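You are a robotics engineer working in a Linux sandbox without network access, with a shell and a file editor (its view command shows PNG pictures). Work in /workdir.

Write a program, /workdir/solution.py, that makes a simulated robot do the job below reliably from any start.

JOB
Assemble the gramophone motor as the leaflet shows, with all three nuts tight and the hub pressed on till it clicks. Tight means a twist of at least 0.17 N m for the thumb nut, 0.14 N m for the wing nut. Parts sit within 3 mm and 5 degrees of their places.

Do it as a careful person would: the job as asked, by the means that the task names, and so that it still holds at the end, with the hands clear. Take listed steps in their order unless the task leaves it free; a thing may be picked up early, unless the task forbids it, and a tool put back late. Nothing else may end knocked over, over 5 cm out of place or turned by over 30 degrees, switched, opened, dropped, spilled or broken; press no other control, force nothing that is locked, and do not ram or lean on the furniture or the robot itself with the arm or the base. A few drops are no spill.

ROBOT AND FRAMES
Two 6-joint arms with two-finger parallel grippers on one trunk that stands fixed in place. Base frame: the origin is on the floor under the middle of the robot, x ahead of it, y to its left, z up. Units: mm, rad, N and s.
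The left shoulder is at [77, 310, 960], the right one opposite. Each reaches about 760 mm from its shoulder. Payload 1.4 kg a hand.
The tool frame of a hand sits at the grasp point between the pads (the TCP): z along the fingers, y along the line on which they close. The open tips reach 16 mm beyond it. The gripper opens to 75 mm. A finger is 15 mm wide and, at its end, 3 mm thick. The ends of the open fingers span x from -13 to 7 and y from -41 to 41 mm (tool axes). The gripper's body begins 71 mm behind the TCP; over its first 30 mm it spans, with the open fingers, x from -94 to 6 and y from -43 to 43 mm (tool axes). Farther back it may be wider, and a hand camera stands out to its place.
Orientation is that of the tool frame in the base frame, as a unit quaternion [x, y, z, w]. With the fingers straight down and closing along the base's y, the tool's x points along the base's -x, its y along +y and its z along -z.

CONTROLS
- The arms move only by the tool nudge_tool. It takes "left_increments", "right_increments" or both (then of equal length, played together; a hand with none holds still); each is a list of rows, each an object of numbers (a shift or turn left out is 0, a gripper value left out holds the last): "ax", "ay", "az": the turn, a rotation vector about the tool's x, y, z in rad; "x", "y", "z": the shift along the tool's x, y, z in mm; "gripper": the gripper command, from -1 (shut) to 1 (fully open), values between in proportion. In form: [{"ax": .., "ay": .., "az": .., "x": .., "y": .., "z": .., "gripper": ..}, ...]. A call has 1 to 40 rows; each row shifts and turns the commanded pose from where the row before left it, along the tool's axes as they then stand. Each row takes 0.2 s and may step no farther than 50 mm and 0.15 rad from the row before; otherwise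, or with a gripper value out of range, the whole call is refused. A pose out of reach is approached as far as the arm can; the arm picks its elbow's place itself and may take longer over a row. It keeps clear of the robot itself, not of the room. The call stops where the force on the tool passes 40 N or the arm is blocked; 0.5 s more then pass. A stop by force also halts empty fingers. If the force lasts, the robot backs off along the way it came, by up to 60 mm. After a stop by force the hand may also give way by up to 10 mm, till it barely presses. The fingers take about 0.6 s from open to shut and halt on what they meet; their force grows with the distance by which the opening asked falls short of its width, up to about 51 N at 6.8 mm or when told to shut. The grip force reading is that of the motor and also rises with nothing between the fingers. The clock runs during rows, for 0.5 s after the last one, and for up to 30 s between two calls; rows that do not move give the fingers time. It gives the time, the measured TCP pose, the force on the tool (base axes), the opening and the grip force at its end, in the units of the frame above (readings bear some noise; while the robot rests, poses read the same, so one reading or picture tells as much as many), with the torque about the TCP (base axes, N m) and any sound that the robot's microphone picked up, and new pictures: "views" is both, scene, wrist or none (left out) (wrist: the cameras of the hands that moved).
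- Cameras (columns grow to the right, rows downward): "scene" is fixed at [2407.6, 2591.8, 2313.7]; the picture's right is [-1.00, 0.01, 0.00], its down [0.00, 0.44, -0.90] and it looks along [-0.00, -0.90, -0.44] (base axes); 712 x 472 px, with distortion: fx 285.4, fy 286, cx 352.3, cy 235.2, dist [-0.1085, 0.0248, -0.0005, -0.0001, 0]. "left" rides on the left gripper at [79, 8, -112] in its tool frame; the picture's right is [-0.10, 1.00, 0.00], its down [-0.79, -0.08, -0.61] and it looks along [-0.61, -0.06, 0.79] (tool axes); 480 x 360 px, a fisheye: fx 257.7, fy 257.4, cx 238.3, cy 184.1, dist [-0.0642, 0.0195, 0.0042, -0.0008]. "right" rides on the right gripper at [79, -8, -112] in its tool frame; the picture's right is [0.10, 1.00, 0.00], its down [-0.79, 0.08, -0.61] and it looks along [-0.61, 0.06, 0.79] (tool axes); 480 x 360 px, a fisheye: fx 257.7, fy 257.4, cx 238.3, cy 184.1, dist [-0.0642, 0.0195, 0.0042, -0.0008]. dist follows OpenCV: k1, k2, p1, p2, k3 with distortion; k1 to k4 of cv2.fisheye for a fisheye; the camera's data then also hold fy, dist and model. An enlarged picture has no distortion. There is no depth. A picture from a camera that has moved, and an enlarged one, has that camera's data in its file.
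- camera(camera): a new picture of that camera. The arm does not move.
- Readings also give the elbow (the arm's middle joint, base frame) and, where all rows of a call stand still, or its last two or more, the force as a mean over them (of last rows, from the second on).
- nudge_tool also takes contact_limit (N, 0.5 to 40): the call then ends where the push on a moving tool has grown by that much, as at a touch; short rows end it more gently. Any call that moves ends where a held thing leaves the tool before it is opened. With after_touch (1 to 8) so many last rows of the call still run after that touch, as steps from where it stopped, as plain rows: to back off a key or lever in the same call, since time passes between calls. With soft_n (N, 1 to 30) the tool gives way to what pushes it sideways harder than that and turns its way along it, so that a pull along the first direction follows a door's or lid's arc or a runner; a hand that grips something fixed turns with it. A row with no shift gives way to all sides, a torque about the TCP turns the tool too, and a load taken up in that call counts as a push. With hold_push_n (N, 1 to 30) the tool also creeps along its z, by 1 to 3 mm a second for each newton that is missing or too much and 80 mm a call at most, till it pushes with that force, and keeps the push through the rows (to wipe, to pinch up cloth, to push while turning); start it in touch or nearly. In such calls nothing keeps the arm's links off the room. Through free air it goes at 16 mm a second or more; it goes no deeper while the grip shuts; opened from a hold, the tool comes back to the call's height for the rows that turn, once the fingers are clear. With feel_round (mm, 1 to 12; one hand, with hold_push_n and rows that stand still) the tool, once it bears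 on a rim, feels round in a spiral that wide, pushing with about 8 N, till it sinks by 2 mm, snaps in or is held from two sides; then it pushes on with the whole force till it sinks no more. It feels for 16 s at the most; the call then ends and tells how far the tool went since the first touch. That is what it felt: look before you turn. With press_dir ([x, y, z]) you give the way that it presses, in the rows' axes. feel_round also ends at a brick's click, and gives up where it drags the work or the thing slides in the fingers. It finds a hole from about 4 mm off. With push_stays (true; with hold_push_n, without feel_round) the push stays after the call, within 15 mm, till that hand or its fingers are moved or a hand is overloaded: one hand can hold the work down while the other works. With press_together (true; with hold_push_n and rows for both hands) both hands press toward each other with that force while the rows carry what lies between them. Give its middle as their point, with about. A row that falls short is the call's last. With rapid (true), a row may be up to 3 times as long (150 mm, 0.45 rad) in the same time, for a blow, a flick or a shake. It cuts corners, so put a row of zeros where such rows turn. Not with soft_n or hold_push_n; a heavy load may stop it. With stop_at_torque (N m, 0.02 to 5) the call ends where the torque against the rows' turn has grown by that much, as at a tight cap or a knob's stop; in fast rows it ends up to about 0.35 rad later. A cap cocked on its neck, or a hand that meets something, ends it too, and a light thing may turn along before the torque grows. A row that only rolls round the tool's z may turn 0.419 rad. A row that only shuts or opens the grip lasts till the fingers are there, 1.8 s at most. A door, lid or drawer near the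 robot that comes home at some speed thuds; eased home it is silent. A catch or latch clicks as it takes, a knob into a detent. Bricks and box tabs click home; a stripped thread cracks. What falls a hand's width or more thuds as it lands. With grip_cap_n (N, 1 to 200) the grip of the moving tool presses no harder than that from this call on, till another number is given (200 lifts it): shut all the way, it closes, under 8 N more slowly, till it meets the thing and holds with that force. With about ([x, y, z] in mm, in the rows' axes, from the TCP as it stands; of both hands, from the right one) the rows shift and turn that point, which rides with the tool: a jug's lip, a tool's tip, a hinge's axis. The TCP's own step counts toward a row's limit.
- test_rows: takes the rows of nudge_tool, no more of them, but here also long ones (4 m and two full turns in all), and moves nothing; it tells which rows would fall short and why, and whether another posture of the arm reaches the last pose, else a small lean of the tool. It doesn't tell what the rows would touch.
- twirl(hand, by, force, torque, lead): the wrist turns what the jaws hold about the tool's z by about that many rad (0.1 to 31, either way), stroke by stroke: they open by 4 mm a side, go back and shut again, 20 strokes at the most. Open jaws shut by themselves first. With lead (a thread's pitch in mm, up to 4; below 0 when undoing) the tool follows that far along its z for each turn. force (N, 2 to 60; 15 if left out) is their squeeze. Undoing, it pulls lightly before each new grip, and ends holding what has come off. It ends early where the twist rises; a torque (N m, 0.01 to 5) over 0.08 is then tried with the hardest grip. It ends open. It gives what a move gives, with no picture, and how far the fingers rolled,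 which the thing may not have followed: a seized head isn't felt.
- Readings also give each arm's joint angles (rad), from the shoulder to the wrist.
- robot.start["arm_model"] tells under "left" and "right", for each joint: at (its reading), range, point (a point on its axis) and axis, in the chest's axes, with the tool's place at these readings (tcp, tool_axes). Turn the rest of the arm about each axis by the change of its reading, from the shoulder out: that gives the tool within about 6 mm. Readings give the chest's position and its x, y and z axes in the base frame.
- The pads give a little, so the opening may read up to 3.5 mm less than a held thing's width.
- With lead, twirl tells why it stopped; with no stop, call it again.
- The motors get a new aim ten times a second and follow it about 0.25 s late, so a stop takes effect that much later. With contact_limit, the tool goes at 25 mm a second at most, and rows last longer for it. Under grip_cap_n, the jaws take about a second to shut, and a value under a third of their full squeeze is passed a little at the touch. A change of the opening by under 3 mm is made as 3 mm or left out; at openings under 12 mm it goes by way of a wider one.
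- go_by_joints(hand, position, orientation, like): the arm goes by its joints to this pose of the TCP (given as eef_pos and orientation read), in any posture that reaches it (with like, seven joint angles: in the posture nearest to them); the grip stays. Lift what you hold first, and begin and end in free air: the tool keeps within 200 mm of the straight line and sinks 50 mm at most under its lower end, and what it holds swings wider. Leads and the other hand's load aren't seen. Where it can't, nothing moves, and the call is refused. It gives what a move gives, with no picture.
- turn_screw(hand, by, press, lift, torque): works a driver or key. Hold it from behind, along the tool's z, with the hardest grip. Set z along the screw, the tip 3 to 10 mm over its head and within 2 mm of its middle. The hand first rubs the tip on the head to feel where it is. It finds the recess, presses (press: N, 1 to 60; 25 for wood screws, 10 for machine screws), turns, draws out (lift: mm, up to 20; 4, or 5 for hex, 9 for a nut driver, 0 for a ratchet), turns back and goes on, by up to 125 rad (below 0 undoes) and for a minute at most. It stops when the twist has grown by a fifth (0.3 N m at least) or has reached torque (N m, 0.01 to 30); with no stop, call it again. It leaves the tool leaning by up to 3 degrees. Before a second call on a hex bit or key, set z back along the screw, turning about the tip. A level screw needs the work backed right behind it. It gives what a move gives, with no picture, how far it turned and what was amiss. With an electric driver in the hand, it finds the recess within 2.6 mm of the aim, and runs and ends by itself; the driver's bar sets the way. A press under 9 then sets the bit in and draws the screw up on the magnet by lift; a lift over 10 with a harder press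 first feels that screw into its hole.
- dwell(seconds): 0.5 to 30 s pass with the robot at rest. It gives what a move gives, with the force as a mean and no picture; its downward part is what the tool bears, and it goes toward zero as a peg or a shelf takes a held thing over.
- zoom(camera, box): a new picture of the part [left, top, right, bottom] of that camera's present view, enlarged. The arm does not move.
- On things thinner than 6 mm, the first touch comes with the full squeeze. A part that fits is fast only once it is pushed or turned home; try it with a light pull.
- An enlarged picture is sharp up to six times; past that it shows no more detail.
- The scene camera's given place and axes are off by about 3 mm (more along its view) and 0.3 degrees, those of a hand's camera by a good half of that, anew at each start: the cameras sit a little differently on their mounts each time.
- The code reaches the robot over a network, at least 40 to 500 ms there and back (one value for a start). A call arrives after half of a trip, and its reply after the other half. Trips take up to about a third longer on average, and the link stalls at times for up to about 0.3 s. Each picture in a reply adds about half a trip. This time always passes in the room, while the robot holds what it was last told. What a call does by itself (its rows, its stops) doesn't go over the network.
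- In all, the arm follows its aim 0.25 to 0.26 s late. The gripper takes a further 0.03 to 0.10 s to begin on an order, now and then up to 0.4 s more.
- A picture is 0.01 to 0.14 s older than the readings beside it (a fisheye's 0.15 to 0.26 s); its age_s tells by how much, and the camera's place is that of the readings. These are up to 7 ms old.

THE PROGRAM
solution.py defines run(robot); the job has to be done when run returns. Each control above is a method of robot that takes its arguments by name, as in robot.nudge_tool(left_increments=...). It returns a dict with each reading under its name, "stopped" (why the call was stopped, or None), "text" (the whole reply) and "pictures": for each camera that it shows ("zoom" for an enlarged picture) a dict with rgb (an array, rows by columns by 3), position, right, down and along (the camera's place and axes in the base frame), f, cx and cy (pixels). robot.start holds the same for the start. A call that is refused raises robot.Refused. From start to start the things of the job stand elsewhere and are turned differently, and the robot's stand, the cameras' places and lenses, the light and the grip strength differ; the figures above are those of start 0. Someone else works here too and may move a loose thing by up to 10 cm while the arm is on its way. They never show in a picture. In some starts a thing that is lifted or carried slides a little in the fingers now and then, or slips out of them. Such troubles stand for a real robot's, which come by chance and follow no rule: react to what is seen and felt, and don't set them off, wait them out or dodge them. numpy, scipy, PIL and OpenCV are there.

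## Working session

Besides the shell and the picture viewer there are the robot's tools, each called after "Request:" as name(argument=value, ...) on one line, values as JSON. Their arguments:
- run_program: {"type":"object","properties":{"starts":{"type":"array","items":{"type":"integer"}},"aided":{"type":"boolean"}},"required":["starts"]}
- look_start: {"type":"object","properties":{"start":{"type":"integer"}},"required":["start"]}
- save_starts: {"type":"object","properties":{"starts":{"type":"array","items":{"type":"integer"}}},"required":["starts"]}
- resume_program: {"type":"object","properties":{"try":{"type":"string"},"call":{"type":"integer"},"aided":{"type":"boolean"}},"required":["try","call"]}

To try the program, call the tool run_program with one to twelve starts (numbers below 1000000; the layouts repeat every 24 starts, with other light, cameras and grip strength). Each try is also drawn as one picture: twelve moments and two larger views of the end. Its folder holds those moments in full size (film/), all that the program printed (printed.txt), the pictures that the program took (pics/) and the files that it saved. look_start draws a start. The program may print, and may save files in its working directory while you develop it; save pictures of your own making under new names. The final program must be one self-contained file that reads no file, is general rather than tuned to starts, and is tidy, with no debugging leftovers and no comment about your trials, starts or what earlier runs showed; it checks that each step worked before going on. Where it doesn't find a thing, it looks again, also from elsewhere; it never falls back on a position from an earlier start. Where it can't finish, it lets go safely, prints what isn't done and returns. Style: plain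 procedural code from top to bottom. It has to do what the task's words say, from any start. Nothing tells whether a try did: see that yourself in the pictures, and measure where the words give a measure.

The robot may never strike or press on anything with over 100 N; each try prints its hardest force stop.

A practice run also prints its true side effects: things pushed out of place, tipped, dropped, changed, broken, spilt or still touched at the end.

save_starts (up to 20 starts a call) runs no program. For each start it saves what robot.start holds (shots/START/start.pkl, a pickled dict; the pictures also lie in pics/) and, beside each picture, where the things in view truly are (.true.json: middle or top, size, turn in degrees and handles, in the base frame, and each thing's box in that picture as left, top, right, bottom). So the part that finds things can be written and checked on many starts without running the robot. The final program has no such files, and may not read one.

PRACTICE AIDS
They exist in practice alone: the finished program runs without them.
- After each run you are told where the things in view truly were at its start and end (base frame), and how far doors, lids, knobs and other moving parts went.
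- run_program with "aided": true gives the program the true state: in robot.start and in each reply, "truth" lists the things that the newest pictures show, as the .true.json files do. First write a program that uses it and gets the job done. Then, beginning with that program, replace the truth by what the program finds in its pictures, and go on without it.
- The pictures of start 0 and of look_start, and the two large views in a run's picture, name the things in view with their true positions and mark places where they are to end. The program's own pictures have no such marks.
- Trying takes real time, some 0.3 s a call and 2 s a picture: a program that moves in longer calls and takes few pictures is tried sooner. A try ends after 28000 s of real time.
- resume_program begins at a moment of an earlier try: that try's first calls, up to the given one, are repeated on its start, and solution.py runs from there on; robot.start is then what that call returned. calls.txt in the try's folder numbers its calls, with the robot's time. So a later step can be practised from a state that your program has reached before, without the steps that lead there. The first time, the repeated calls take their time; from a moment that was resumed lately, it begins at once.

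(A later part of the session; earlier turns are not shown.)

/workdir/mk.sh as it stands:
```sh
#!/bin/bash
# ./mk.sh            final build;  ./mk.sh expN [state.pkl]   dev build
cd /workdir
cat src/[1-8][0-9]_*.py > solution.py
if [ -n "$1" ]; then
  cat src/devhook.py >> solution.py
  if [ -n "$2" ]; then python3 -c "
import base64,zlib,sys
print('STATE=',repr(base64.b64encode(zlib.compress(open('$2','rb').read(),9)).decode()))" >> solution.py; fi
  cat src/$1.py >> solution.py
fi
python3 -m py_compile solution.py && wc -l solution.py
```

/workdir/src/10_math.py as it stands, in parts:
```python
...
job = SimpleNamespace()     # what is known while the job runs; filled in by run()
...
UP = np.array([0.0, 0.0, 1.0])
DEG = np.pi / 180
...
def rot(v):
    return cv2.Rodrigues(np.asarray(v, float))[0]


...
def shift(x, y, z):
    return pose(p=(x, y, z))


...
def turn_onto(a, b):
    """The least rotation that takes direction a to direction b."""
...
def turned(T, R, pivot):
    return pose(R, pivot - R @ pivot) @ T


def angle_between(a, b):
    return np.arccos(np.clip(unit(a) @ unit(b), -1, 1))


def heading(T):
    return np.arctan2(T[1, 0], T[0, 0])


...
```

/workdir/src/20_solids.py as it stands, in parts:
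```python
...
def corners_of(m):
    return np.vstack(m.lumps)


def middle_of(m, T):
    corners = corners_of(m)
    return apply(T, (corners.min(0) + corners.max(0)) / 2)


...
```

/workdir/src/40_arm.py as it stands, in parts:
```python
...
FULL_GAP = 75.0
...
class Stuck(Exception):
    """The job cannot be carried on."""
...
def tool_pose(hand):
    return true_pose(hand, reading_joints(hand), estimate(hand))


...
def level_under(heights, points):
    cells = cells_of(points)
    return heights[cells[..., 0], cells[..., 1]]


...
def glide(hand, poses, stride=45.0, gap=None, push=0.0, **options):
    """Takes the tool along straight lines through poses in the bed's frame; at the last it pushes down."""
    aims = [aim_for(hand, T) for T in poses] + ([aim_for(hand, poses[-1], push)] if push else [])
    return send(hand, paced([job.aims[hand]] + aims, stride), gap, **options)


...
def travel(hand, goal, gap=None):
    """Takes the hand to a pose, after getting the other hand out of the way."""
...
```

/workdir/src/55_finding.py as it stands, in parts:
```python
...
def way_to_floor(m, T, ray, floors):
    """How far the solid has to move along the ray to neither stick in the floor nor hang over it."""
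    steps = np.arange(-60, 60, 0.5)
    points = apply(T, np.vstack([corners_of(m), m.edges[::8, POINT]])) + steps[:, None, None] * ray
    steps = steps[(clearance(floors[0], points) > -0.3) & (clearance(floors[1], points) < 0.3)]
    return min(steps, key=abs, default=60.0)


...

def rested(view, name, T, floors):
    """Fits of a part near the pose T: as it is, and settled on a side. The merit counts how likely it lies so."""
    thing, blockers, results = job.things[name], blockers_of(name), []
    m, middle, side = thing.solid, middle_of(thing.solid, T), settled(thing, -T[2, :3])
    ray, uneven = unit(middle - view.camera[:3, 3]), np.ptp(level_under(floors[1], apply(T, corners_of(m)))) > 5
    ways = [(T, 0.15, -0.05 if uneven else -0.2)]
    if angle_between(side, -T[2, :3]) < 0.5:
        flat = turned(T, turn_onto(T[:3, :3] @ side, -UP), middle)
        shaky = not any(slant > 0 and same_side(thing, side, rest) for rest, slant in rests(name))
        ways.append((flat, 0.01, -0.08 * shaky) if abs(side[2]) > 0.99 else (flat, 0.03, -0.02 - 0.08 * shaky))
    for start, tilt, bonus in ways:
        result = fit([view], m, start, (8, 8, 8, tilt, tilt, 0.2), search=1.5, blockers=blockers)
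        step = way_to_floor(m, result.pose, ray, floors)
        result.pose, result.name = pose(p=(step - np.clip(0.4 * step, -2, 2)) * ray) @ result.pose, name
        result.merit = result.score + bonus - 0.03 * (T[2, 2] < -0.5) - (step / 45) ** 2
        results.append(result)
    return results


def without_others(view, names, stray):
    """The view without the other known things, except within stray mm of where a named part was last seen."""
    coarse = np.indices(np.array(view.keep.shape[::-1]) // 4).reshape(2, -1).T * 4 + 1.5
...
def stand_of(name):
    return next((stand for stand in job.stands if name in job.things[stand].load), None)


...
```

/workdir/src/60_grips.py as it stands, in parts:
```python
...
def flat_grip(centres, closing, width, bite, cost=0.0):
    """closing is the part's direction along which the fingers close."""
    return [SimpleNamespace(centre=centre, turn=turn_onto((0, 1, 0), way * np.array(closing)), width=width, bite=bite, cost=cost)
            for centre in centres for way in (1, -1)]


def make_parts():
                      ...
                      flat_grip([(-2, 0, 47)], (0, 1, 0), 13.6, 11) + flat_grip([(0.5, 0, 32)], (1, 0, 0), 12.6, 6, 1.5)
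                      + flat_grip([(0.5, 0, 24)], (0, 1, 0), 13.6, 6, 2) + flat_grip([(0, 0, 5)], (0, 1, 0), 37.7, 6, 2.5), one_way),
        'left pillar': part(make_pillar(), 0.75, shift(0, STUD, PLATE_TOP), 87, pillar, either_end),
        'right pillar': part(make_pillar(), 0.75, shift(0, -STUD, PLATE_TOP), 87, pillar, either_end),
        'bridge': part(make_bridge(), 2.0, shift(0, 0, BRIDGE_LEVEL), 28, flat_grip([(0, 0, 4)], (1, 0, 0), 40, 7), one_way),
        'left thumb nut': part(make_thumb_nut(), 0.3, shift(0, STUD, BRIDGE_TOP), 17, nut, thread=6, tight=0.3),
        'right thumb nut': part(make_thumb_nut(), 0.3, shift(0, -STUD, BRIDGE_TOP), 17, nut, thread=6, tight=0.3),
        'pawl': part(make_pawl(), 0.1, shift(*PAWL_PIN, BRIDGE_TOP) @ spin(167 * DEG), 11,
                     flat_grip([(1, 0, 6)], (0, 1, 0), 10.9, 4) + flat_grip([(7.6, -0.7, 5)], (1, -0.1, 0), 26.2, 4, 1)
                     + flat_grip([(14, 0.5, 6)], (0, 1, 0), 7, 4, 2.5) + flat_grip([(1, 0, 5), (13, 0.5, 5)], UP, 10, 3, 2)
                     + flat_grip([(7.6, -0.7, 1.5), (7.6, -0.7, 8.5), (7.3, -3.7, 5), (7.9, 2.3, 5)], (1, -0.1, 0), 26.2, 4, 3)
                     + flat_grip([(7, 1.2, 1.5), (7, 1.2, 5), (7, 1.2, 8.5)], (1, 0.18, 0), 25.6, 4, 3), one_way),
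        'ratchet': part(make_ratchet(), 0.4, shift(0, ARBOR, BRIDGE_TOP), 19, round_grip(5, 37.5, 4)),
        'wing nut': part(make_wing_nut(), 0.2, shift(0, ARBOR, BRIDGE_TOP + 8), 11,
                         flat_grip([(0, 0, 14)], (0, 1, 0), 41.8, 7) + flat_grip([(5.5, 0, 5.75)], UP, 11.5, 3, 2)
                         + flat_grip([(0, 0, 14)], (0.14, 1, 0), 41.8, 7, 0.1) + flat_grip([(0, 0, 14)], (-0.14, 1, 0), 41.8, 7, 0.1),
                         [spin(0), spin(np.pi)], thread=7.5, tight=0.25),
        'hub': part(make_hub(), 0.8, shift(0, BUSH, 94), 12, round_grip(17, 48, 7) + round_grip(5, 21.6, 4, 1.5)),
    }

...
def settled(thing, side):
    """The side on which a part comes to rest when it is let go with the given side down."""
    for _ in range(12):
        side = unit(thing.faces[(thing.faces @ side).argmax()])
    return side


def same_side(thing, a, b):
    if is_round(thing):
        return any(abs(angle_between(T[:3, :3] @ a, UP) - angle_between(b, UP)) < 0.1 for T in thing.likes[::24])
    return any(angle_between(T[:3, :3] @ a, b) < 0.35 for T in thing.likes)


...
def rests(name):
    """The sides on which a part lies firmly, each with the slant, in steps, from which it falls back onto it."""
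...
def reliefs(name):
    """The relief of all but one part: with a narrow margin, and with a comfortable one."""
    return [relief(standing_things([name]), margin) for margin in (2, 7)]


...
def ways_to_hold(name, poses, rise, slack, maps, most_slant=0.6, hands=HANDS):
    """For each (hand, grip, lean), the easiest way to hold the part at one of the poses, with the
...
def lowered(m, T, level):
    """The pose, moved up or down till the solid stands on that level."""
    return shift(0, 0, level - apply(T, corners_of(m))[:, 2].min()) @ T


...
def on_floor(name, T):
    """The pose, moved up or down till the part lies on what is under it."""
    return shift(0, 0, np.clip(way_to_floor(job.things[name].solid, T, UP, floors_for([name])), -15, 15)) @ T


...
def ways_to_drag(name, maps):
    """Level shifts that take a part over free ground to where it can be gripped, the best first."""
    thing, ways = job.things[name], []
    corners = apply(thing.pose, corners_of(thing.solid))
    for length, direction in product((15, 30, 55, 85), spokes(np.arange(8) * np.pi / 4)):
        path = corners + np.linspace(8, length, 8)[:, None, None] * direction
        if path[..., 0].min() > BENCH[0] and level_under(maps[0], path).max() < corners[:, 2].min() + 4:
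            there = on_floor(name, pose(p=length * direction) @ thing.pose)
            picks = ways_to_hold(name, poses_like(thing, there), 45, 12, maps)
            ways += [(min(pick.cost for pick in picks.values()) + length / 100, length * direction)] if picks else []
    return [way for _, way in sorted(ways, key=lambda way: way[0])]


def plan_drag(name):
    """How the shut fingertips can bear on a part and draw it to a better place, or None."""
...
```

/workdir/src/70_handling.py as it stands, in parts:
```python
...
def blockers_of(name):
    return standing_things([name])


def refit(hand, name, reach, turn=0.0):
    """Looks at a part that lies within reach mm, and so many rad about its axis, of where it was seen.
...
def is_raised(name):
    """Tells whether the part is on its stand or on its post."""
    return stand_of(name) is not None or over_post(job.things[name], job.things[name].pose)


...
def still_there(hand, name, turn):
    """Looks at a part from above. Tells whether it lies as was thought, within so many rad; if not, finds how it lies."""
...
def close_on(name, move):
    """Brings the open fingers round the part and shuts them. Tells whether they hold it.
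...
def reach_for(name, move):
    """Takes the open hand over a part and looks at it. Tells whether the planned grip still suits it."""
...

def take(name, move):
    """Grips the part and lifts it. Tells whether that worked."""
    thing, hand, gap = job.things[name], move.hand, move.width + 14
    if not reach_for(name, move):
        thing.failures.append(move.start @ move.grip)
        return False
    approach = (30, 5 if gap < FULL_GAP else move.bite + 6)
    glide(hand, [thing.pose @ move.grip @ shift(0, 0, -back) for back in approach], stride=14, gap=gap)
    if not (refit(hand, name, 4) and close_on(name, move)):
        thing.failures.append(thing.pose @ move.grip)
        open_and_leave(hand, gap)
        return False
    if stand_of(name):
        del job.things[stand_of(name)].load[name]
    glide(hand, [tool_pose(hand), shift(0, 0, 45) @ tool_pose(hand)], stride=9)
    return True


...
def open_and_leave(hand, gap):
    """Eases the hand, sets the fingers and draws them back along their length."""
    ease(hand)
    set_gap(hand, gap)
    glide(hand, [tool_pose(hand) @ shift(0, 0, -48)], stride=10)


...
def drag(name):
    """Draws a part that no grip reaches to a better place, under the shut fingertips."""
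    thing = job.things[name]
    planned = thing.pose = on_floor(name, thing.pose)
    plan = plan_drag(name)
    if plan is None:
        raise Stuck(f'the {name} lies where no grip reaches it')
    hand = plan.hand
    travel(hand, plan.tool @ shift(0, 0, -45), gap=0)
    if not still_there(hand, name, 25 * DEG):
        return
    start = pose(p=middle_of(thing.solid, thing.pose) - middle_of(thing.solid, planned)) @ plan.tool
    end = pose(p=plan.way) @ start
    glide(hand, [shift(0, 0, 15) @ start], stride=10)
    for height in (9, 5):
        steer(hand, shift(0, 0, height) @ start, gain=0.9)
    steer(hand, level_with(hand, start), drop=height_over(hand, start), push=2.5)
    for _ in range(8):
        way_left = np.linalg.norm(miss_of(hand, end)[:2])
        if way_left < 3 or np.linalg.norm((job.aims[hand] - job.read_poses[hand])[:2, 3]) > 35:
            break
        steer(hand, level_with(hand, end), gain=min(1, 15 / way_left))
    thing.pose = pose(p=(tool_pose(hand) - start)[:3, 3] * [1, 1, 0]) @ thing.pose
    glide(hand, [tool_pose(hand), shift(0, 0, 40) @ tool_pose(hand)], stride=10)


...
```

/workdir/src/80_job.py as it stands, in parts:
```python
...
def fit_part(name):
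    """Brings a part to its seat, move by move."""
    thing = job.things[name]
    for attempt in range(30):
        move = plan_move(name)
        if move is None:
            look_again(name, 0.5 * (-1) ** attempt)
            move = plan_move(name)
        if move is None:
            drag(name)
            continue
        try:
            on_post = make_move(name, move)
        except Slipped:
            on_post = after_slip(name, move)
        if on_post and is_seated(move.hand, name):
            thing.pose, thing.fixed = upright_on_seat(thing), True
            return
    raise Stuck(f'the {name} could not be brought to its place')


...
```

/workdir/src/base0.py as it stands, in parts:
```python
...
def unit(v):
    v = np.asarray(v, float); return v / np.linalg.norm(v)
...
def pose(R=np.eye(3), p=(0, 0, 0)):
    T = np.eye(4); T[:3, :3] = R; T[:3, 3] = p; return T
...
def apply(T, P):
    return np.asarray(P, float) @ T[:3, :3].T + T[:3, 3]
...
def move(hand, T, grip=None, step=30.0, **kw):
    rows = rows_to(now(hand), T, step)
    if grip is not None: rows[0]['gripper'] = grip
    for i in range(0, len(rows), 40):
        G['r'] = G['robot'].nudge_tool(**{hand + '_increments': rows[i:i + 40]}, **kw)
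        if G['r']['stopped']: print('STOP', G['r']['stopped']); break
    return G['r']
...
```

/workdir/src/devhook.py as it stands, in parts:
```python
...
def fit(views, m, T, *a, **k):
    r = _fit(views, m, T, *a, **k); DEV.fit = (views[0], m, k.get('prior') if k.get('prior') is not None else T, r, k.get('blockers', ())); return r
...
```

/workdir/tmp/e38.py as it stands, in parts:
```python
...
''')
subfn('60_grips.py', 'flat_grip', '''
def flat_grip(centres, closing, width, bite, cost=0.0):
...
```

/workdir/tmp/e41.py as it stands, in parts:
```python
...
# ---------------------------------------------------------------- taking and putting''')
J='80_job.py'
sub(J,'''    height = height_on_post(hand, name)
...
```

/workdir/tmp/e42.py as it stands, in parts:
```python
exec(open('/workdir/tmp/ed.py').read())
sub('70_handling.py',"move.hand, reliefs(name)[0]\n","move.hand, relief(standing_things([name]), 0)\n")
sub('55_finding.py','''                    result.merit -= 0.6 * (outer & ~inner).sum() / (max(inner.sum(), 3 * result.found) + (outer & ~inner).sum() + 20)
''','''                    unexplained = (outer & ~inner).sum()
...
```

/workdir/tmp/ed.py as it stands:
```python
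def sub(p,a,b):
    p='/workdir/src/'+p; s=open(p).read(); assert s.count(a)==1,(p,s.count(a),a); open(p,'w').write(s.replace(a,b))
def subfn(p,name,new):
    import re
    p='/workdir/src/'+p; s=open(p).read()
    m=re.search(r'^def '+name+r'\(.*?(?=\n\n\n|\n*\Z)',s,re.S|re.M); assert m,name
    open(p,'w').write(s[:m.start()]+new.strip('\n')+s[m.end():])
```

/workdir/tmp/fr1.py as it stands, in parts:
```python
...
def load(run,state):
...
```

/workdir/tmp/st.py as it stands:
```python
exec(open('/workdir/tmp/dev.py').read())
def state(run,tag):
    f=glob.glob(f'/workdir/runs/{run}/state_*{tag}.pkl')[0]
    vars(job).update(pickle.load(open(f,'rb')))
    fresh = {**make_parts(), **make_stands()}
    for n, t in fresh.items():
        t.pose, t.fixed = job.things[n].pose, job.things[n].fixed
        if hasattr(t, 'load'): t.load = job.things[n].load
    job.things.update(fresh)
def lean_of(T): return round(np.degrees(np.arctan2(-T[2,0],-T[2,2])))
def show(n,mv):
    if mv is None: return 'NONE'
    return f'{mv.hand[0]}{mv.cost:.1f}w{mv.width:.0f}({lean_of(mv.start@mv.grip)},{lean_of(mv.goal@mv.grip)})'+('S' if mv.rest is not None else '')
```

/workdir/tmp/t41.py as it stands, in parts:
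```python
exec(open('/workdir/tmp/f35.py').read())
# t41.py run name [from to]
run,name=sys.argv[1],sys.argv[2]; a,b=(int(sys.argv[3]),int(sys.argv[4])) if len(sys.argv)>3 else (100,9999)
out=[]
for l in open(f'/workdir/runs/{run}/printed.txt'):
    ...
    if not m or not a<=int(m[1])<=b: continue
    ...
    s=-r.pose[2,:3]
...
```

```bash
cd /workdir && cat > /tmp/e.py <<'E'
exec(open('/workdir/tmp/ed.py').read())
subfn('55_finding.py','rested','''def rested(view, name, T, floors):
    """Fits of a part near the pose T: as it is, and settled on a side. The merit counts how likely it lies so:
    to lie aslant, it needs a step under one end."""
    thing, blockers, results = job.things[name], blockers_of(name), []
    m, middle, side = thing.solid, middle_of(thing.solid, T), settled(thing, -T[2, :3])
    flat, ray = turned(T, turn_onto(T[:3, :3] @ side, -UP), middle), unit(middle - view.camera[:3, 3])
    ways = [(T, 0.15)] + [(flat, 0.01 if abs(side[2]) > 0.99 else 0.03)] * int(angle_between(side, -T[2, :3]) < 0.5)
    for start, tilt in ways:
        result = fit([view], m, start, (8, 8, 8, tilt, tilt, 0.2), search=1.5, blockers=blockers)
        if start is flat:
            shaky = not any(slant > 0 and same_side(thing, side, rest) for rest, slant in rests(name))
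            doubt = 0.08 * shaky + 0.02 * (abs(side[2]) < 0.99)
        else:
            ledge = np.ptp(level_under(floors[1], apply(T, corners_of(m))))
            doubt = 0.05 if 5 < min(ledge, 12) < 1.25 * np.ptp(corners_of(m) @ (result.pose[2, :3] + side)) else 0.2
        step = way_to_floor(m, result.pose, ray, floors)
        result.pose, result.name = pose(p=(step - np.clip(0.4 * step, -2, 2)) * ray) @ result.pose, name
        result.merit = result.score - doubt - 0.03 * (T[2, 2] < -0.5) - (step / 45) ** 2
        results.append(result)
    return results
''')
E
python3 /tmp/e.py && OMP_NUM_THREADS=1 python3 tmp/t41.py 040_start127 pawl
```

```text
419:0.57 d4 t-6 p-77 | 421:0.68 d4 t1 p-82 | 423:0.70 d3 t1 p-80 | 438:0.52 d4 t-2 p-81 | 441:0.49 d4 t-7 p-78 | 443:0.39 d3 t-2 p-80 | 445:0.53 d2 t-11 p103 | 448:0.39 d2 t-2 p-79 | 451:0.56 d2 t-10 p105 | 454:0.40 d4 t-2 p82 | 456:0.54 d16 t-9 p-8 | 459:0.49 d3 t-3 p-82 | 461:0.47 d3 t-11 p83 | 463:0.53 d4 t-5 p-78 | 474:0.24 d7 t13 p22 | 477:0.41 d2 t-3 p-80 | 479:0.49 d3 t14 p110 | 481:0.51 d3 t1 p-80 | 483:0.42 d3 t14 p54 | 485:0.39 d2 t-3 p-79 | 487:0.43 d3 t14 p116 | 490:0.44 d4 t-3 p-78 | 493:0.51 d2 t13 p108 | 495:0.49 d3 t11 p54 | 498:0.39 d3 t1 p-82 | 500:0.49 d3 t-2 p83 | 503:0.41 d2 t-3 p-79 | 505:0.46 d2 t2 p-82 | 515:0.51 d3 t12 p53 | 517:0.46 d3 t12 p55 | 520:0.72 d4 t2 p-81 | 523:0.45 d15 t-9 p-9 | 526:0.51 d2 t-0 p-81 | 529:0.56 d4 t7 p-80
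```

```bash
cd /workdir && grep -h "identify" runs/040_*/printed.txt /dev/null -H | grep -E "TRUE.*tilt ([1-9]|[1-7][0-9]|8[0-6]|9[4-9]|1[0-6][0-9]|17[0-6])\)" | sed -E 's/runs\/040_start//; s/\/printed.txt:\[([0-9]+) [^]]*\]/ \1/; s/ ov.*-> (True|False)//; s/\[[^]]*\] head/head/; s/TRUE \[[^]]*\]//; s/ +/ /g' | cut -c1-120 | head -40
```

```text
124 70 (barrel merit 0.29 score 0.50 head -3 tilt 11 d [-23. -8. -1.] yaw -109.0 tilt 12)
124 75 (barrel merit 0.40 score 0.53 head 156 tilt 11 d [-6. -3. -1.] yaw -109.0 tilt 12)
124 76 (barrel merit 0.52 score 0.59 head -1 tilt 11 d [-6. -3. -1.] yaw -109.0 tilt 12)
124 88 (barrel merit 0.28 score 0.41 head -4 tilt 11 d [-1. -5. -0.] yaw -109.0 tilt 12)
126 80 (right thumb nut merit 0.50 score 0.62 head -6 tilt 35 d [ 3. 1. -2.] yaw 157.0 tilt 33)
126 273 (left thumb nut merit 0.48 score 0.55 head -113 tilt 27 d [ 0. -1. 0.] yaw 161.0 tilt 25)
126 275 (left thumb nut merit 0.41 score 0.50 head 1 tilt 25 d [-1. -2. -0.] yaw 161.0 tilt 25)
```

```bash
cd /workdir && cp old/src_040/55_finding.py src/55_finding.py && cat > /tmp/e.py <<'E'
exec(open('/workdir/tmp/ed.py').read())
sub('60_grips.py','''                     flat_grip([(1, 0, 6)], (0, 1, 0), 10.9, 4) + flat_grip([(7.6, -0.7, 5)], (1, -0.1, 0), 26.2, 4, 1)
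                     + flat_grip([(14, 0.5, 6)], (0, 1, 0), 7, 4, 2.5) + flat_grip([(1, 0, 5), (13, 0.5, 5)], UP, 10, 3, 2)
                     + flat_grip([(7.6, -0.7, 1.5), (7.6, -0.7, 8.5), (7.3, -3.7, 5), (7.9, 2.3, 5)], (1, -0.1, 0), 26.2, 4, 3)
                     + flat_grip([(7, 1.2, 1.5), (7, 1.2, 5), (7, 1.2, 8.5)], (1, 0.18, 0), 25.6, 4, 3), one_way),''',
'''                     flat_grip([(1, 0, 6)], (0, 1, 0), 10.9, 4) + flat_grip([(7.6, -0.7, 5)], (1, -0.1, 0), 26.2, 4, 1)
                     + flat_grip([(14, 0.5, 6)], (0, 1, 0), 7, 4, 2.5) + flat_grip([(1, 0, 5), (13, 0.5, 5)], UP, 10, 3, 2)
                     + flat_grip([(7.3, 0.4, 5)], (1, 0.14, 0), 25.8, 4, 1), one_way),''')
E
python3 /tmp/e.py; cat > tmp/t42.py <<'E'
exec(open('/workdir/tmp/st.py').read())
state('040_start127','right_thumb_nut'); n='pawl'; th=job.things[n]
print([(s.round(2),k) for s,k in rests(n)])
maps=reliefs(n)
for label,side in (('bad',unit(np.array([0.18,-1,0]))),('good',unit(np.array([0.115,1,0]))),('flat',-UP)):
  for yaw in (90,81,60,0):
    row=[]
    for gap in (0.5,2,4,7,11):
        T=pose(turn_onto(side,-UP)); T=pose(rot((yaw*DEG-heading(T))*UP))@T
        T=lowered(th.solid,T,-12); T=shift(-140-gap-apply(T,corners_of(th.solid))[:,0].max(),50,0)@T
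        picks=ways_to_hold(n,[T],45,12,maps)
        if not picks: row.append('NONE'); continue
        k=min(picks,key=lambda k:picks[k].cost)
        row.append(f'g{k[1]} c{picks[k].cost:.1f} l{picks[k].lift:.1f} gs{sorted({k[1]//2 for k in picks})}')
    print(label,yaw,' | '.join(row))
E
OMP_NUM_THREADS=1 python3 tmp/t42.py
```

```text
[(array([ 0.11,  0.99, -0.  ]), 6), (array([ 0.18, -0.98,  0.  ]), 6), (array([-0., -0., -1.]), 6), (array([ 0., -0.,  1.]), 6)]
bad 90 NONE | NONE | NONE | NONE | g10 c2.7 l1.8 gs[5]
bad 81 NONE | NONE | NONE | g11 c3.6 l1.9 gs[5] | g11 c2.5 l1.9 gs[3, 4, 5]
bad 60 NONE | NONE | g6 c3.4 l0.0 gs[3] | g7 c3.3 l0.0 gs[3] | g6 c2.3 l0.0 gs[3, 4, 5]
bad 0 g7 c2.5 l0.0 gs[3] | g7 c2.3 l0.0 gs[3, 4] | g7 c2.3 l0.0 gs[3] | g7 c2.3 l0.0 gs[3, 4] | g7 c2.3 l0.0 gs[3, 4]
good 90 NONE | NONE | g3 c5.5 l1.1 gs[1] | NONE | g2 c2.5 l0.6 gs[1]
good 81 NONE | NONE | NONE | g3 c3.4 l0.7 gs[1] | g3 c2.3 l0.7 gs[1, 3, 4]
good 60 NONE | g6 c6.6 l3.8 gs[3] | g7 c3.3 l0.0 gs[3] | g6 c3.3 l0.0 gs[3] | g7 c2.3 l0.0 gs[1, 3, 4]
good 0 g6 c2.5 l0.0 gs[3] | g6 c2.3 l0.0 gs[3, 4] | g6 c2.3 l0.0 gs[3, 4] | g6 c2.3 l0.0 gs[3, 4] | g6 c2.3 l0.0 gs[3, 4]
flat 90 NONE | NONE | NONE | g11 c3.2 l0.6 gs[1, 5] | g2 c2.7 l2.2 gs[1, 2, 5]
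flat 81 NONE | NONE | NONE | NONE | g10 c2.4 l0.5 gs[1, 5]
flat 60 NONE | NONE | NONE | g1 c1.4 l0.0 gs[0] | g0 c1.3 l0.0 gs[0, 5]
flat 0 g0 c0.5 l0.0 gs[0] | g0 c0.4 l0.0 gs[0] | g0 c0.3 l0.0 gs[0] | g0 c0.3 l0.0 gs[0, 2] | g0 c0.3 l0.0 gs[0, 2]
```

```bash
cd /workdir && cat > /tmp/e.py <<'E'
exec(open('/workdir/tmp/ed.py').read())
sub('60_grips.py','+ length / 100, length * direction)','+ length / 30, length * direction)')
subfn('70_handling.py','take','''def take(name, move):
    """Grips the part and lifts it. Tells whether that worked; till it has, the grip counts as failed."""
    thing, hand, gap = job.things[name], move.hand, move.width + 14
    thing.failures.append(move.start @ move.grip)
    if not reach_for(name, move):
        return False
    approach = (30, 5 if gap < FULL_GAP else move.bite + 6)
    glide(hand, [thing.pose @ move.grip @ shift(0, 0, -back) for back in approach], stride=14, gap=gap)
    if not (refit(hand, name, 4) and close_on(name, move)):
        open_and_leave(hand, gap)
        return False
    if stand_of(name):
        del job.things[stand_of(name)].load[name]
    glide(hand, [tool_pose(hand), shift(0, 0, 45) @ tool_pose(hand)], stride=9)
    thing.failures.clear()
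    return True
''')
sub('70_handling.py','''    """Draws a part that no grip reaches to a better place, under the shut fingertips."""
    thing = job.things[name]
    planned = thing.pose = on_floor(name, thing.pose)
    plan = plan_drag(name)
    if plan is None:
        raise Stuck(f'the {name} lies where no grip reaches it')
    hand = plan.hand
    travel(hand, plan.tool @ shift(0, 0, -45), gap=0)
    if not still_there(hand, name, 25 * DEG):
        return
    start = pose(p=middle_of(thing.solid, thing.pose) - middle_of(thing.solid, planned)) @ plan.tool
''','''    """Draws a part to where it is easier to grip, under the shut fingertips. Tells whether there was a way to."""
    thing = job.things[name]
    planned = thing.pose = on_floor(name, thing.pose)
    plan = plan_drag(name)
    if plan is None:
        return False
    hand = plan.hand
    travel(hand, plan.tool @ shift(0, 0, -45), gap=0)
    if not still_there(hand, name, np.inf):
        return True
    start = pose(p=(middle_of(thing.solid, thing.pose) - middle_of(thing.solid, planned)) * [1, 1, 0]) @ plan.tool
''')
sub('70_handling.py','''    glide(hand, [tool_pose(hand), shift(0, 0, 40) @ tool_pose(hand)], stride=10)
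''','''    thing.failures.clear()
    glide(hand, [tool_pose(hand), shift(0, 0, 40) @ tool_pose(hand)], stride=10)
    return True
''')
sub('80_job.py','''        if move is None:
            drag(name)
            continue
''','''        if (move is None or len(thing.failures) > 3) and not is_raised(name) and drag(name):
            continue
        if move is None:
            raise Stuck(f'the {name} lies where no grip reaches it')
''')
E
python3 /tmp/e.py; cat src/full.py src/first.py; echo "LAST='pawl'" > src/exp23.py; ./mk.sh exp23 runs/040_start127/state_0417_right_thumb_nut.pkl; sed -n 415,419p runs/040_start127/calls.txt | cut -c1-120; grep -n -A22 "^def restore" src/devhook.py
```

```text
LAST='barrel'
2602 solution.py
415 866.0 s nudge_tool
416 866.5 s zoom
417 867.8 s zoom
418 892.2 s nudge_tool
419 892.6 s zoom
67:def restore(robot, blob):
68-    import base64, zlib
69-    vars(job).update(pickle.loads(zlib.decompress(base64.b64decode(blob)))); job.robot = robot; DEV.calls = job.dev_calls; DEV.origin = job.dev_origin
70-    job.reading = robot.start; job.clicked = getattr(job, 'clicked', False)
71-    fresh = {**make_parts(), **make_stands()}
72-    for n, t in fresh.items():
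73-        t.pose, t.fixed = job.things[n].pose, job.things[n].fixed
74-        if hasattr(t, 'load'): t.load = job.things[n].load
75-    job.things.update(fresh); job.things['bed'].solid = make_bed()
76-def dump():
77-    pickle.dump(dict(moves=DEV.moves, pics=DEV.pics), open('log.pkl', 'wb'))
78-def slack(h): return (aim_for(h, tool_pose(h)) - job.aims[h])[2, 3]
79-def F(h): return np.array(job.reading[h+'_ft_force'])
80-def wrapfn(name, after):
81-    g = globals()
82-    if name not in g: return
83-    f = g[name]
84-    def w(*a, **k):
85-        r = f(*a, **k); after(r, *a, **k); return r
86-    g[name] = w
87-def _after_steer(r, h, goal, drop=0.0, **k):
88-    say(f'    steer drop {drop:.1f} miss', mm_deg(miss_of(h, goal)).round(1), f'z {tool_pose(h)[2,3]:.1f} slack {slack(h):.1f} Fz {F(h)[2]}')
89-wrapfn('steer', _after_steer)
```

Request:
resume_program(try="040_start127", call=417, aided=true)

```text
start 127: the program ran to its end; ended at 949 s after 38 calls; force stops 1, the hardest at 67 N; side effects: none; picture: runs/041_start127/film.png
truly, at the start (base frame, mm): spring barrel middle [599.0, 173.0, 768.0], turned 8.0 degrees; second wheel middle [570.0, -220.0, 788.0], turned -90.0 degrees; turntable spindle middle [570.0, -370.0, 805.0], turned -90.0 degrees; governor middle [570.0, -300.0, 789.0], turned -90.0 degrees; speed brake middle [497.0, -360.0, 790.0], turned -90.0 degrees; pillar middle [490.0, -235.0, 791.0], turned -90.0 degrees; pillar middle [490.0, -295.0, 791.0], turned -90.0 degrees; motor bridge middle [475.0, 233.0, 771.0], turned -90.0 degrees; pawl middle [316.0, 19.0, 745.0], turned 81.0 degrees; ratchet wheel middle [699.0, 238.0, 744.0], turned 111.0 degrees; thumb nut middle [364.0, 135.0, 759.0],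 turned -159.0 degrees; thumb nut middle [409.0, -283.0, 759.0], turned -120.0 degrees; wing nut middle [406.0, 175.0, 760.0], turned -2.0 degrees; turntable hub middle [590.0, 2.0, 768.0], turned 57.0 degrees; bridge rest middle [475.0, 233.0, 757.0], turned -90.0 degrees; motor bed middle [465.0, -35.0, 804.0], turned -90.0 degrees
truly, at the end (base frame, mm): spring barrel middle [465.0, 15.0, 786.0], turned -30.0 degrees; second wheel middle [465.0, -30.0, 798.0], turned -31.0 degrees; turntable spindle middle [465.0, -66.0, 813.0], turned -46.0 degrees; governor middle [464.0, -94.0, 799.0], turned -15.0 degrees; speed brake middle [437.0, -94.0, 798.0], turned -90.0 degrees; pillar middle [464.0, 65.0, 799.0], turned -39.0 degrees; pillar middle [465.0, -136.0, 799.0], turned -131.0 degrees; motor bridge middle [465.0, -35.0, 839.0], turned -90.0 degrees; pawl middle [468.0, -11.0, 843.0], turned -88.0 degrees; ratchet wheel middle [699.0, 238.0, 744.0], turned 111.0 degrees; thumb nut middle [465.0, 65.0, 845.0], turned -164.0 degrees; thumb nut middle [465.0, -135.0, 845.0], turned -122.0 degrees; wing nut middle [408.0, 175.0, 760.0], turned -2.0 degrees; turntable hub middle [590.0, 2.0, 768.0], turned 57.0 degrees; bridge rest middle [475.0, 233.0, 757.0], turned -90.0 degrees; peg board middle [529.0, -295.0, 767.0], turned -90.0 degrees
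6] gap 25.0 weight 0.1
[427 t=898 r=1462/33]   ov3 held pawl True score 0.61 moved [ -0.9  -0.9  -0.7 -11.    4.2  -2. ] gap 25.0 [-100.    32.4   42.5] head 131 tilt 34 TRUE [-101.   33.   42.] d [-1.  1. -1.] yaw -122.0 tilt 35
[428 t=901 r=1465/37]     steer drop 0.0 miss [-0.5  1.5  1.2 -0.1  0.  -0. ] z 20.2 slack 0.3 Fz 2.8
[429 t=902 r=1469/41]     steer drop 7.8 miss [-3.5 -1.4  1.9 -1.   0.9 -0. ] z 18.3 slack 6.2 Fz 3.1
[432 t=908 r=1487/58] PLAN pawl left cost 2.2 leans 15 15 from [-99.   31.5   5. ] to SEAT
[434 t=915 r=1492/63]   travel left miss [-5.2  1.5 -0.9  0.1  0.5 -0.1] gap 32.2 
[435 t=915 r=1494/64]   ov4 identify left ['pawl'] [-99.   31.5   5. ] -> True (pawl merit 0.72 score 0.72 [-98.3  33.1   4.6] head 120 tilt 1 TRUE [-98.  32.   5.] d [ 0. -1.  0.] yaw -137.0 tilt 0)
[437 t=919 r=1497/67]   ov5 refit left pawl score 0.62/293 moved [-0.7 -0.1 -0.2  0.4 -0.1 -0.3] [-99.   33.    4.4] head 120 tilt 1 TRUE [-98.  32.   5.] d [ 1. -1.  1.] yaw -137.0 tilt 0
[438 t=921 r=1498/68]     steer drop 0.0 miss [-0.6  0.1 -0.3  0.  -0.1 -0.1] z 19.8 slack 0.3 Fz 0.3
[439 t=923 r=1501/71]     steer drop 2.5 miss [ 0.5 -0.9  2.8 -0.   0.  -0.1] z 16.7 slack 4.3 Fz 1.6
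[441 t=926 r=1510/81]   took pawl True gap 9.6 grip force 58.2
[442 t=929 r=1514/84]   travel left miss [ 1.   0.4  0.3  0.1 -0.2  0.1] gap 9.6 weight -0.1
[443 t=929 r=1516/86]   ov6 held pawl True score 0.46 moved [0.8 0.1 0.4 1.  0.1 3.8] gap 9.6 [  1.7  25.2 115.5] head 163 tilt 0 TRUE [  0.  23. 116.] d [-2. -2.  1.] yaw -94.0 tilt 0
[444 t=929 r=1518/87]   ov7 bed_offset left score 0.68/1236 moved [ 0.5  1.5  0.2 -0.2 -0.5  0.2] 
[445 t=933 r=1520/90]     steer drop 0.0 miss [ 1.2 -0.1  3.5 -0.9 -0.3  1. ] z 120.6 slack -4.2 Fz -1.3
[446 t=933 r=1522/91]   ov8 bed_offset left score 0.66/1237 moved [-0.6 -0.8  0.2  0.  -0.1 -0.1] 
[447 t=935 r=1524/93]     steer drop 3.2 miss [ 0.1 -0.5  4.2 -0.4  0.   0.1] z 116.8 slack -4.8 Fz 0.5
[448 t=937 r=1528/98]     steer drop 5.2 miss [-0.5 -0.5  7.1 -0.2  0.1  0.2] z 109.6 slack -0.4 Fz 0.2
[448 t=937 r=1528/98]   touch_down True goal [  5.76  25.09 104.27]
[449 t=939 r=1535/105]   lowered, height -1.9
[453 t=944 r=1553/122]   ov9 bed_offset left score 0.67/1251 moved [-0.6 -0.5  0.7 -0.2 -0.6  0. ] 
[454 t=944 r=1555/123]   ov10 HEIGHT pawl -0.8 score 0.60 [ 3.7 25.6 90.2] head 168 tilt 0 TRUE [ 3. 24. 91.] d [-1. -2.  1.] yaw -88.0 tilt 0
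[454 t=944 r=1555/123] checkpoint pawl
Stopped: dev stop
Not done: ratchet, wing nut, hub
```

```bash
cd /workdir; head -14 runs/041_start127/printed.txt | sed -E 's/ t=[0-9]+ r=[0-9\/]+//; s/ +/ /g' | cut -c1-210; grep -n "STOPPED" runs/040_start127/printed.txt | grep -v "torque grew" | cut -c1-220
```

```text
[417] PLAN pawl right cost 13.9 leans -14 45 from [-152.19 55.7 -7.91] to [-99. 31.5 5. ] head 120 tilt 0 
[418] travel right miss [ 0.2 2.5 2. 0.2 -0.4 0.1] gap 46.1 
[419] ov1 identify right ['pawl'] [-152.19 55.7 -7.91] -> True (pawl merit 0.57 score 0.61 [-151.2 51.4 -9.1] head -100 tilt 83 TRUE [-149. 54. -7.] d [2. 3. 2.] yaw 81.0 tilt 90)
[421] ov2 refit right pawl score 0.37/283 moved [ 1.8 -1.6 1.5 1. -2.3 -1.8] [-149.5 49.8 -7.7] head -101 tilt 85 TRUE [-149. 54. -7.] d [1. 4. 1.] yaw 81.0 tilt 90
[422] steer drop 0.0 miss [-0.1 -0.7 -0. 0.1 -0.8 -0.6] z 9.9 slack 1.2 Fz -0.4
[423] steer drop 2.5 miss [ 1.4 0.9 2.5 0.3 -0.1 -0.1] z 7.4 slack 6.0 Fz 4.3
[425] took pawl True gap 25.0 grip force 58.2
[426] travel right miss [ 1.1 -1.1 -1.6 0.2 0.3 -0.6] gap 25.0 weight 0.1
[427] ov3 held pawl True score 0.61 moved [ -0.9 -0.9 -0.7 -11. 4.2 -2. ] gap 25.0 [-100. 32.4 42.5] head 131 tilt 34 TRUE [-101. 33. 42.] d [-1. 1. -1.] yaw -122.0 tilt 35
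[428] steer drop 0.0 miss [-0.5 1.5 1.2 -0.1 0. -0. ] z 20.2 slack 0.3 Fz 2.8
[429] steer drop 7.8 miss [-3.5 -1.4 1.9 -1. 0.9 -0. ] z 18.3 slack 6.2 Fz 3.1
[432] PLAN pawl left cost 2.2 leans 15 15 from [-99. 31.5 5. ] to SEAT
[434] travel left miss [-5.2 1.5 -0.9 0.1 0.5 -0.1] gap 32.2 
[435] ov4 identify left ['pawl'] [-99. 31.5 5. ] -> True (pawl merit 0.72 score 0.72 [-98.3 33.1 4.6] head 120 tilt 1 TRUE [-98. 32. 5.] d [ 0. -1. 0.] yaw -137.0 tilt 0)
91:[99 t=246 r=676/277] STOPPED stopped in row 3 (left hand): the force on the tool passed its limit at 67 N (the readings are from after the stop); the commanded pose is now the measured one
399:[431 t=953 r=2329/1824] STOPPED stopped in row 4 (right hand): the held thing left the tool; the commanded pose is now the measured one
```

```bash
cd /workdir && sed -n 72,102p runs/040_start127/printed.txt | sed -E 's/ t=[0-9]+ r=[0-9\/]+//; s/ +/ /g' | cut -c1-210; echo; grep -H "passed its limit" runs/03[5-9]*/printed.txt runs/040*/printed.txt | sed -E 's/runs\///; s/\/printed.txt:\[([0-9]+)[^]]*\]/ \1/; s/STOPPED stopped in//; s/: the force on the tool passed its limit//; s/ \(the readings.*//' | tr '\n' ';'
```

```text
[79] ov44 identify left ['wing nut'] [-60. 218. 0.] -> True (wing nut merit 0.60 score 0.62 [-60.5 212.4 8.7] head -1 tilt 90 TRUE [-59. 210. 8.] d [ 2. -2. -1.] yaw -2.0 tilt 90)
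[79] checkpoint survey
[79] PLAN barrel left cost 1.6 leans 19 20 from [135.87 208.42 16.62] to SEAT
[80] travel left miss [ 0.9 -3.2 -2.1 -0. 0.2 -0.6] gap 75.0 
[81] ov45 identify left ['barrel'] [135.87 208.42 16.62] -> True (barrel merit 0.43 score 0.44 [135.4 207.5 16.6] head -23 tilt 1 TRUE [134. 208. 16.] d [-1. 1. -1.] yaw 8.0 tilt 0)
[83] ov46 refit left barrel score 0.56/646 moved [-0.7 0.4 0.6 -0.2 0.2 -0.9] [134.7 207.9 17.2] head -21 tilt 1 TRUE [134. 208. 16.] d [-1. 0. -1.] yaw 8.0 tilt 0
[84] steer drop 0.0 miss [ 0. -0.5 -2.9 -0.1 0.3 0.1] z 35.6 slack 5.1 Fz 0.2
[85] steer drop 0.0 miss [ 0.2 -0.5 0.1 -0.1 0.2 0.1] z 32.6 slack 4.4 Fz 0.5
[87] took barrel True gap 57.4 grip force 58.0
[88] travel left miss [ 1.6 1.2 1.3 -0. -0.4 -0. ] gap 57.4 weight 3.7
[89] ov47 held barrel True score 0.58 moved [-0.3 -0. 0. -0. 0.4 0. ] gap 57.4 [ -1. 49.1 134.2] head -60 tilt 1 TRUE [ -1. 49. 132.] d [-0. -0. -2.] yaw -31.0 tilt 1
[90] ov48 bed_offset left score 0.81/588 moved [ 0.4 -0.3 1.3 -0.2 0.3 -0.1] 
[91] steer drop 0.0 miss [-1. 1.3 -0.8 0.1 0.3 0.1] z 147.2 slack 0.1 Fz -3.4
[92] ov49 bed_offset left score 0.80/471 moved [0.6 0.8 0.1 0. 0. 0.1] 
[93] steer drop 6.0 miss [ 0.3 1.5 4.1 -0.2 0.4 0.2] z 142.7 slack 1.4 Fz -2.6
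[94] steer drop 2.6 miss [ 0.1 -0.6 3.2 -0.1 -0.1 0.1] z 139.5 slack 0.7 Fz -3.4
[95] steer drop 9.0 miss [ 0.3 -1.5 12.2 0.1 0.1 0. ] z 127.3 slack 3.9 Fz -3.9
[95] touch_down True goal [-0.88 53.17 50.53]
[98] wiggled z 120.3 slack 84.1
[99] STOPPED stopped in row 3 (left hand): the force on the tool passed its limit at 67 N (the readings are from after the stop); the commanded pose is now the measured one
[100] lowered, height -0.4
[104] ov50 bed_offset left score 0.73/798 moved [ 0.4 1.4 0. -0.4 0.3 -0. ] 
[105] ov51 HEIGHT barrel 0.8 score 0.56 [ 0.6 49.9 34.8] head -60 tilt 0 TRUE [ 0. 50. 34.] d [-1. 0. -1.] yaw -30.0 tilt 0
[105] checkpoint barrel
[105] PLAN spindle right cost 1.2 leans 20 20 from [ 103.89 -337.06 53. ] to SEAT
[107] travel right miss [ 0.6 1.1 2.7 -0. -0.4 0.2] gap 26.8 
[108] ov52 refit right spindle score 0.50/401 moved [ 1.3 3.1 1.6 -0. 0.1 0.7] [ 105.2 -334. 54.6] head -15 tilt 0 TRUE [ 105. -335. 53.] d [-0. -1. -2.] yaw -90.0 tilt 0
[110] ov53 refit right spindle score 0.53/402 moved [-0.8 0. 0.9 0. -0. 0.7] [ 104.4 -334. 55.5] head -15 tilt 0 TRUE [ 105. -335. 53.] d [ 1. -1. -2.] yaw -90.0 tilt 0
[111] steer drop 0.0 miss [-1. -0.4 -1. -0.2 0.2 0.2] z 87.4 slack -0.7 Fz 0.3
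[113] took spindle True gap 6.0 grip force 57.6
[114] travel right miss [-2.6 -0.6 -3.1 -0.1 0.4 0.5] gap 5.9 weight 0.3

038_start93 507  row 3 (left hand) at 40 N;039_start103 399  row 1 (left hand) at 42 N;039_start103 413  row 1 (left hand) at 53 N;039_start113 446  row 4 (right hand) at 44 N;039_start113 466  row 5 (right hand) at 40 N;040_start127 99  row 3 (left hand) at 67 N;
```

```bash
cd /workdir && sed -n 125,215p src/40_arm.py
```

```text
    return true_pose(hand, reading_joints(hand), estimate(hand))


def mount_of(hand):
    return twist(estimate(hand)[6:][MOUNT]) @ job.mounts[hand]


def joints_for(hand, T):
    """The joint readings at which the tool is truly at T."""
    q, errors = backward(hand, inv(job.bases[hand]) @ T), estimate(hand)[6:]
    return q - joint_errors(q - errors[OFFSET], errors)


def room_in_joints(q):
    """How far the joints are from their limits; a nearly straight elbow counts as a limit."""
    return min((q - JOINT_LOW).min(), (JOINT_HIGH - q).min(), (q[2] - ELBOW_BEND - 0.2) / 3)


def update_estimate(rounds):
    belief = 1 / np.r_[BASE_SPREAD, ARM_SPREAD, ARM_SPREAD] ** 2
    for _ in range(rounds):
        info, pull = np.diag(belief), -belief * job.errors
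        for hand, q, camera, pivot, weight in job.sights:
            x = estimate(hand)
            miss = untwist(true_camera(hand, q, x) @ inv(camera), pivot)
            J = np.array([untwist(true_camera(hand, q, x + dx) @ inv(camera), pivot) - miss
                          for dx in 1e-5 * np.eye(len(x))]).T / 1e-5
            weight = weight / (1 + (miss @ weight @ miss) / 16) ** min(len(job.sights) / 6, 1)
            info[np.ix_(ARM_SHARE[hand], ARM_SHARE[hand])] += J.T @ weight @ J
            pull[ARM_SHARE[hand]] -= J.T @ weight @ miss
        job.errors = job.errors + np.linalg.solve(info, pull)
    job.bases = {hand: arm_base(hand, estimate(hand)) for hand in HANDS}


def note_sight(view, bed_fit, rounds=1):
    """Takes in where a picture showed the bed."""
    weight = np.linalg.inv(np.linalg.inv(bed_fit.info / 10 + 1e-6 * np.eye(6)) + SIGHT_NOISE)
    back = inv(bed_fit.pose)
    job.sights.append((view.hand, view.joints, back @ view.camera, apply(back, bed_fit.pivot), weight))
    update_estimate(rounds)


# ---------------------------------------------------------------- pictures

def hand_view(hand, picture, rgb, f, centre):
    job.read_poses[hand] = camera_pose(picture) @ inv(job.lenses[hand]['mount'])
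    view = make_view(rgb, f, centre, tool_pose(hand) @ mount_of(hand))
    view.hand, view.joints, view.tool = hand, reading_joints(hand), tool_pose(hand)
    view.blockers = [(make_hand(gap_of(hand)), view.tool)]
    return view


def in_tool_frame(view):
    back = inv(view.tool)
    return SimpleNamespace(**{**vars(view), 'camera': back @ view.camera,
                              'blockers': [(m, back @ T) for m, T in view.blockers]})


def fisheye_pixels(hand, directions):
    lens = job.lenses[hand]
    off_axis = np.hypot(directions[..., 0], directions[..., 1]) + 1e-9
    angle = np.arctan2(off_axis, directions[..., 2])
    bent = angle * np.polyval([*lens['dist'][3::-1], 1], angle ** 2)
    return (bent / off_axis)[..., None] * directions[..., :2] * lens['f'] + [lens['cx'], lens['cy']]


def wide_look(hand):
    """The whole picture of a hand's camera, straightened."""
    picture = job.robot.camera(camera=hand)['pictures'][hand]
    f, centre = 330.0, (560.0, 300.0)
    u, v = np.meshgrid(np.arange(1120.0), np.arange(520.0))
    source = fisheye_pixels(hand, np.dstack([u - centre[0], v - centre[1], np.full(u.shape, f)]))
    rgb = cv2.remap(picture['rgb'], source.astype(np.float32), None, cv2.INTER_CUBIC, borderMode=cv2.BORDER_REPLICATE)
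    view = hand_view(hand, picture, rgb, f, centre)
    from_middle = source - (239.5, 179.5)
    view.keep *= (abs(from_middle) < (238, 178)).all(2) & (np.linalg.norm(from_middle, axis=2) < 262)
    return view


def look(hand, point, width):
    """An enlarged picture, about width mm across, around a point."""
    target = apply(inv(tool_pose(hand) @ mount_of(hand)), point)
    half = np.clip(130 * width / np.linalg.norm(target), 35, 150)
    u, v = np.clip(fisheye_pixels(hand, target), half, np.array([480, 360]) - half)
    box = [int(round(edge)) for edge in (u - half, v - half, u + half, v + half)]
    picture = job.robot.zoom(camera=hand, box=box)['pictures']['zoom']
    return hand_view(hand, picture, picture['rgb'], picture['f'], (picture['cx'], picture['cy']))


# ---------------------------------------------------------------- keeping clear of things
```

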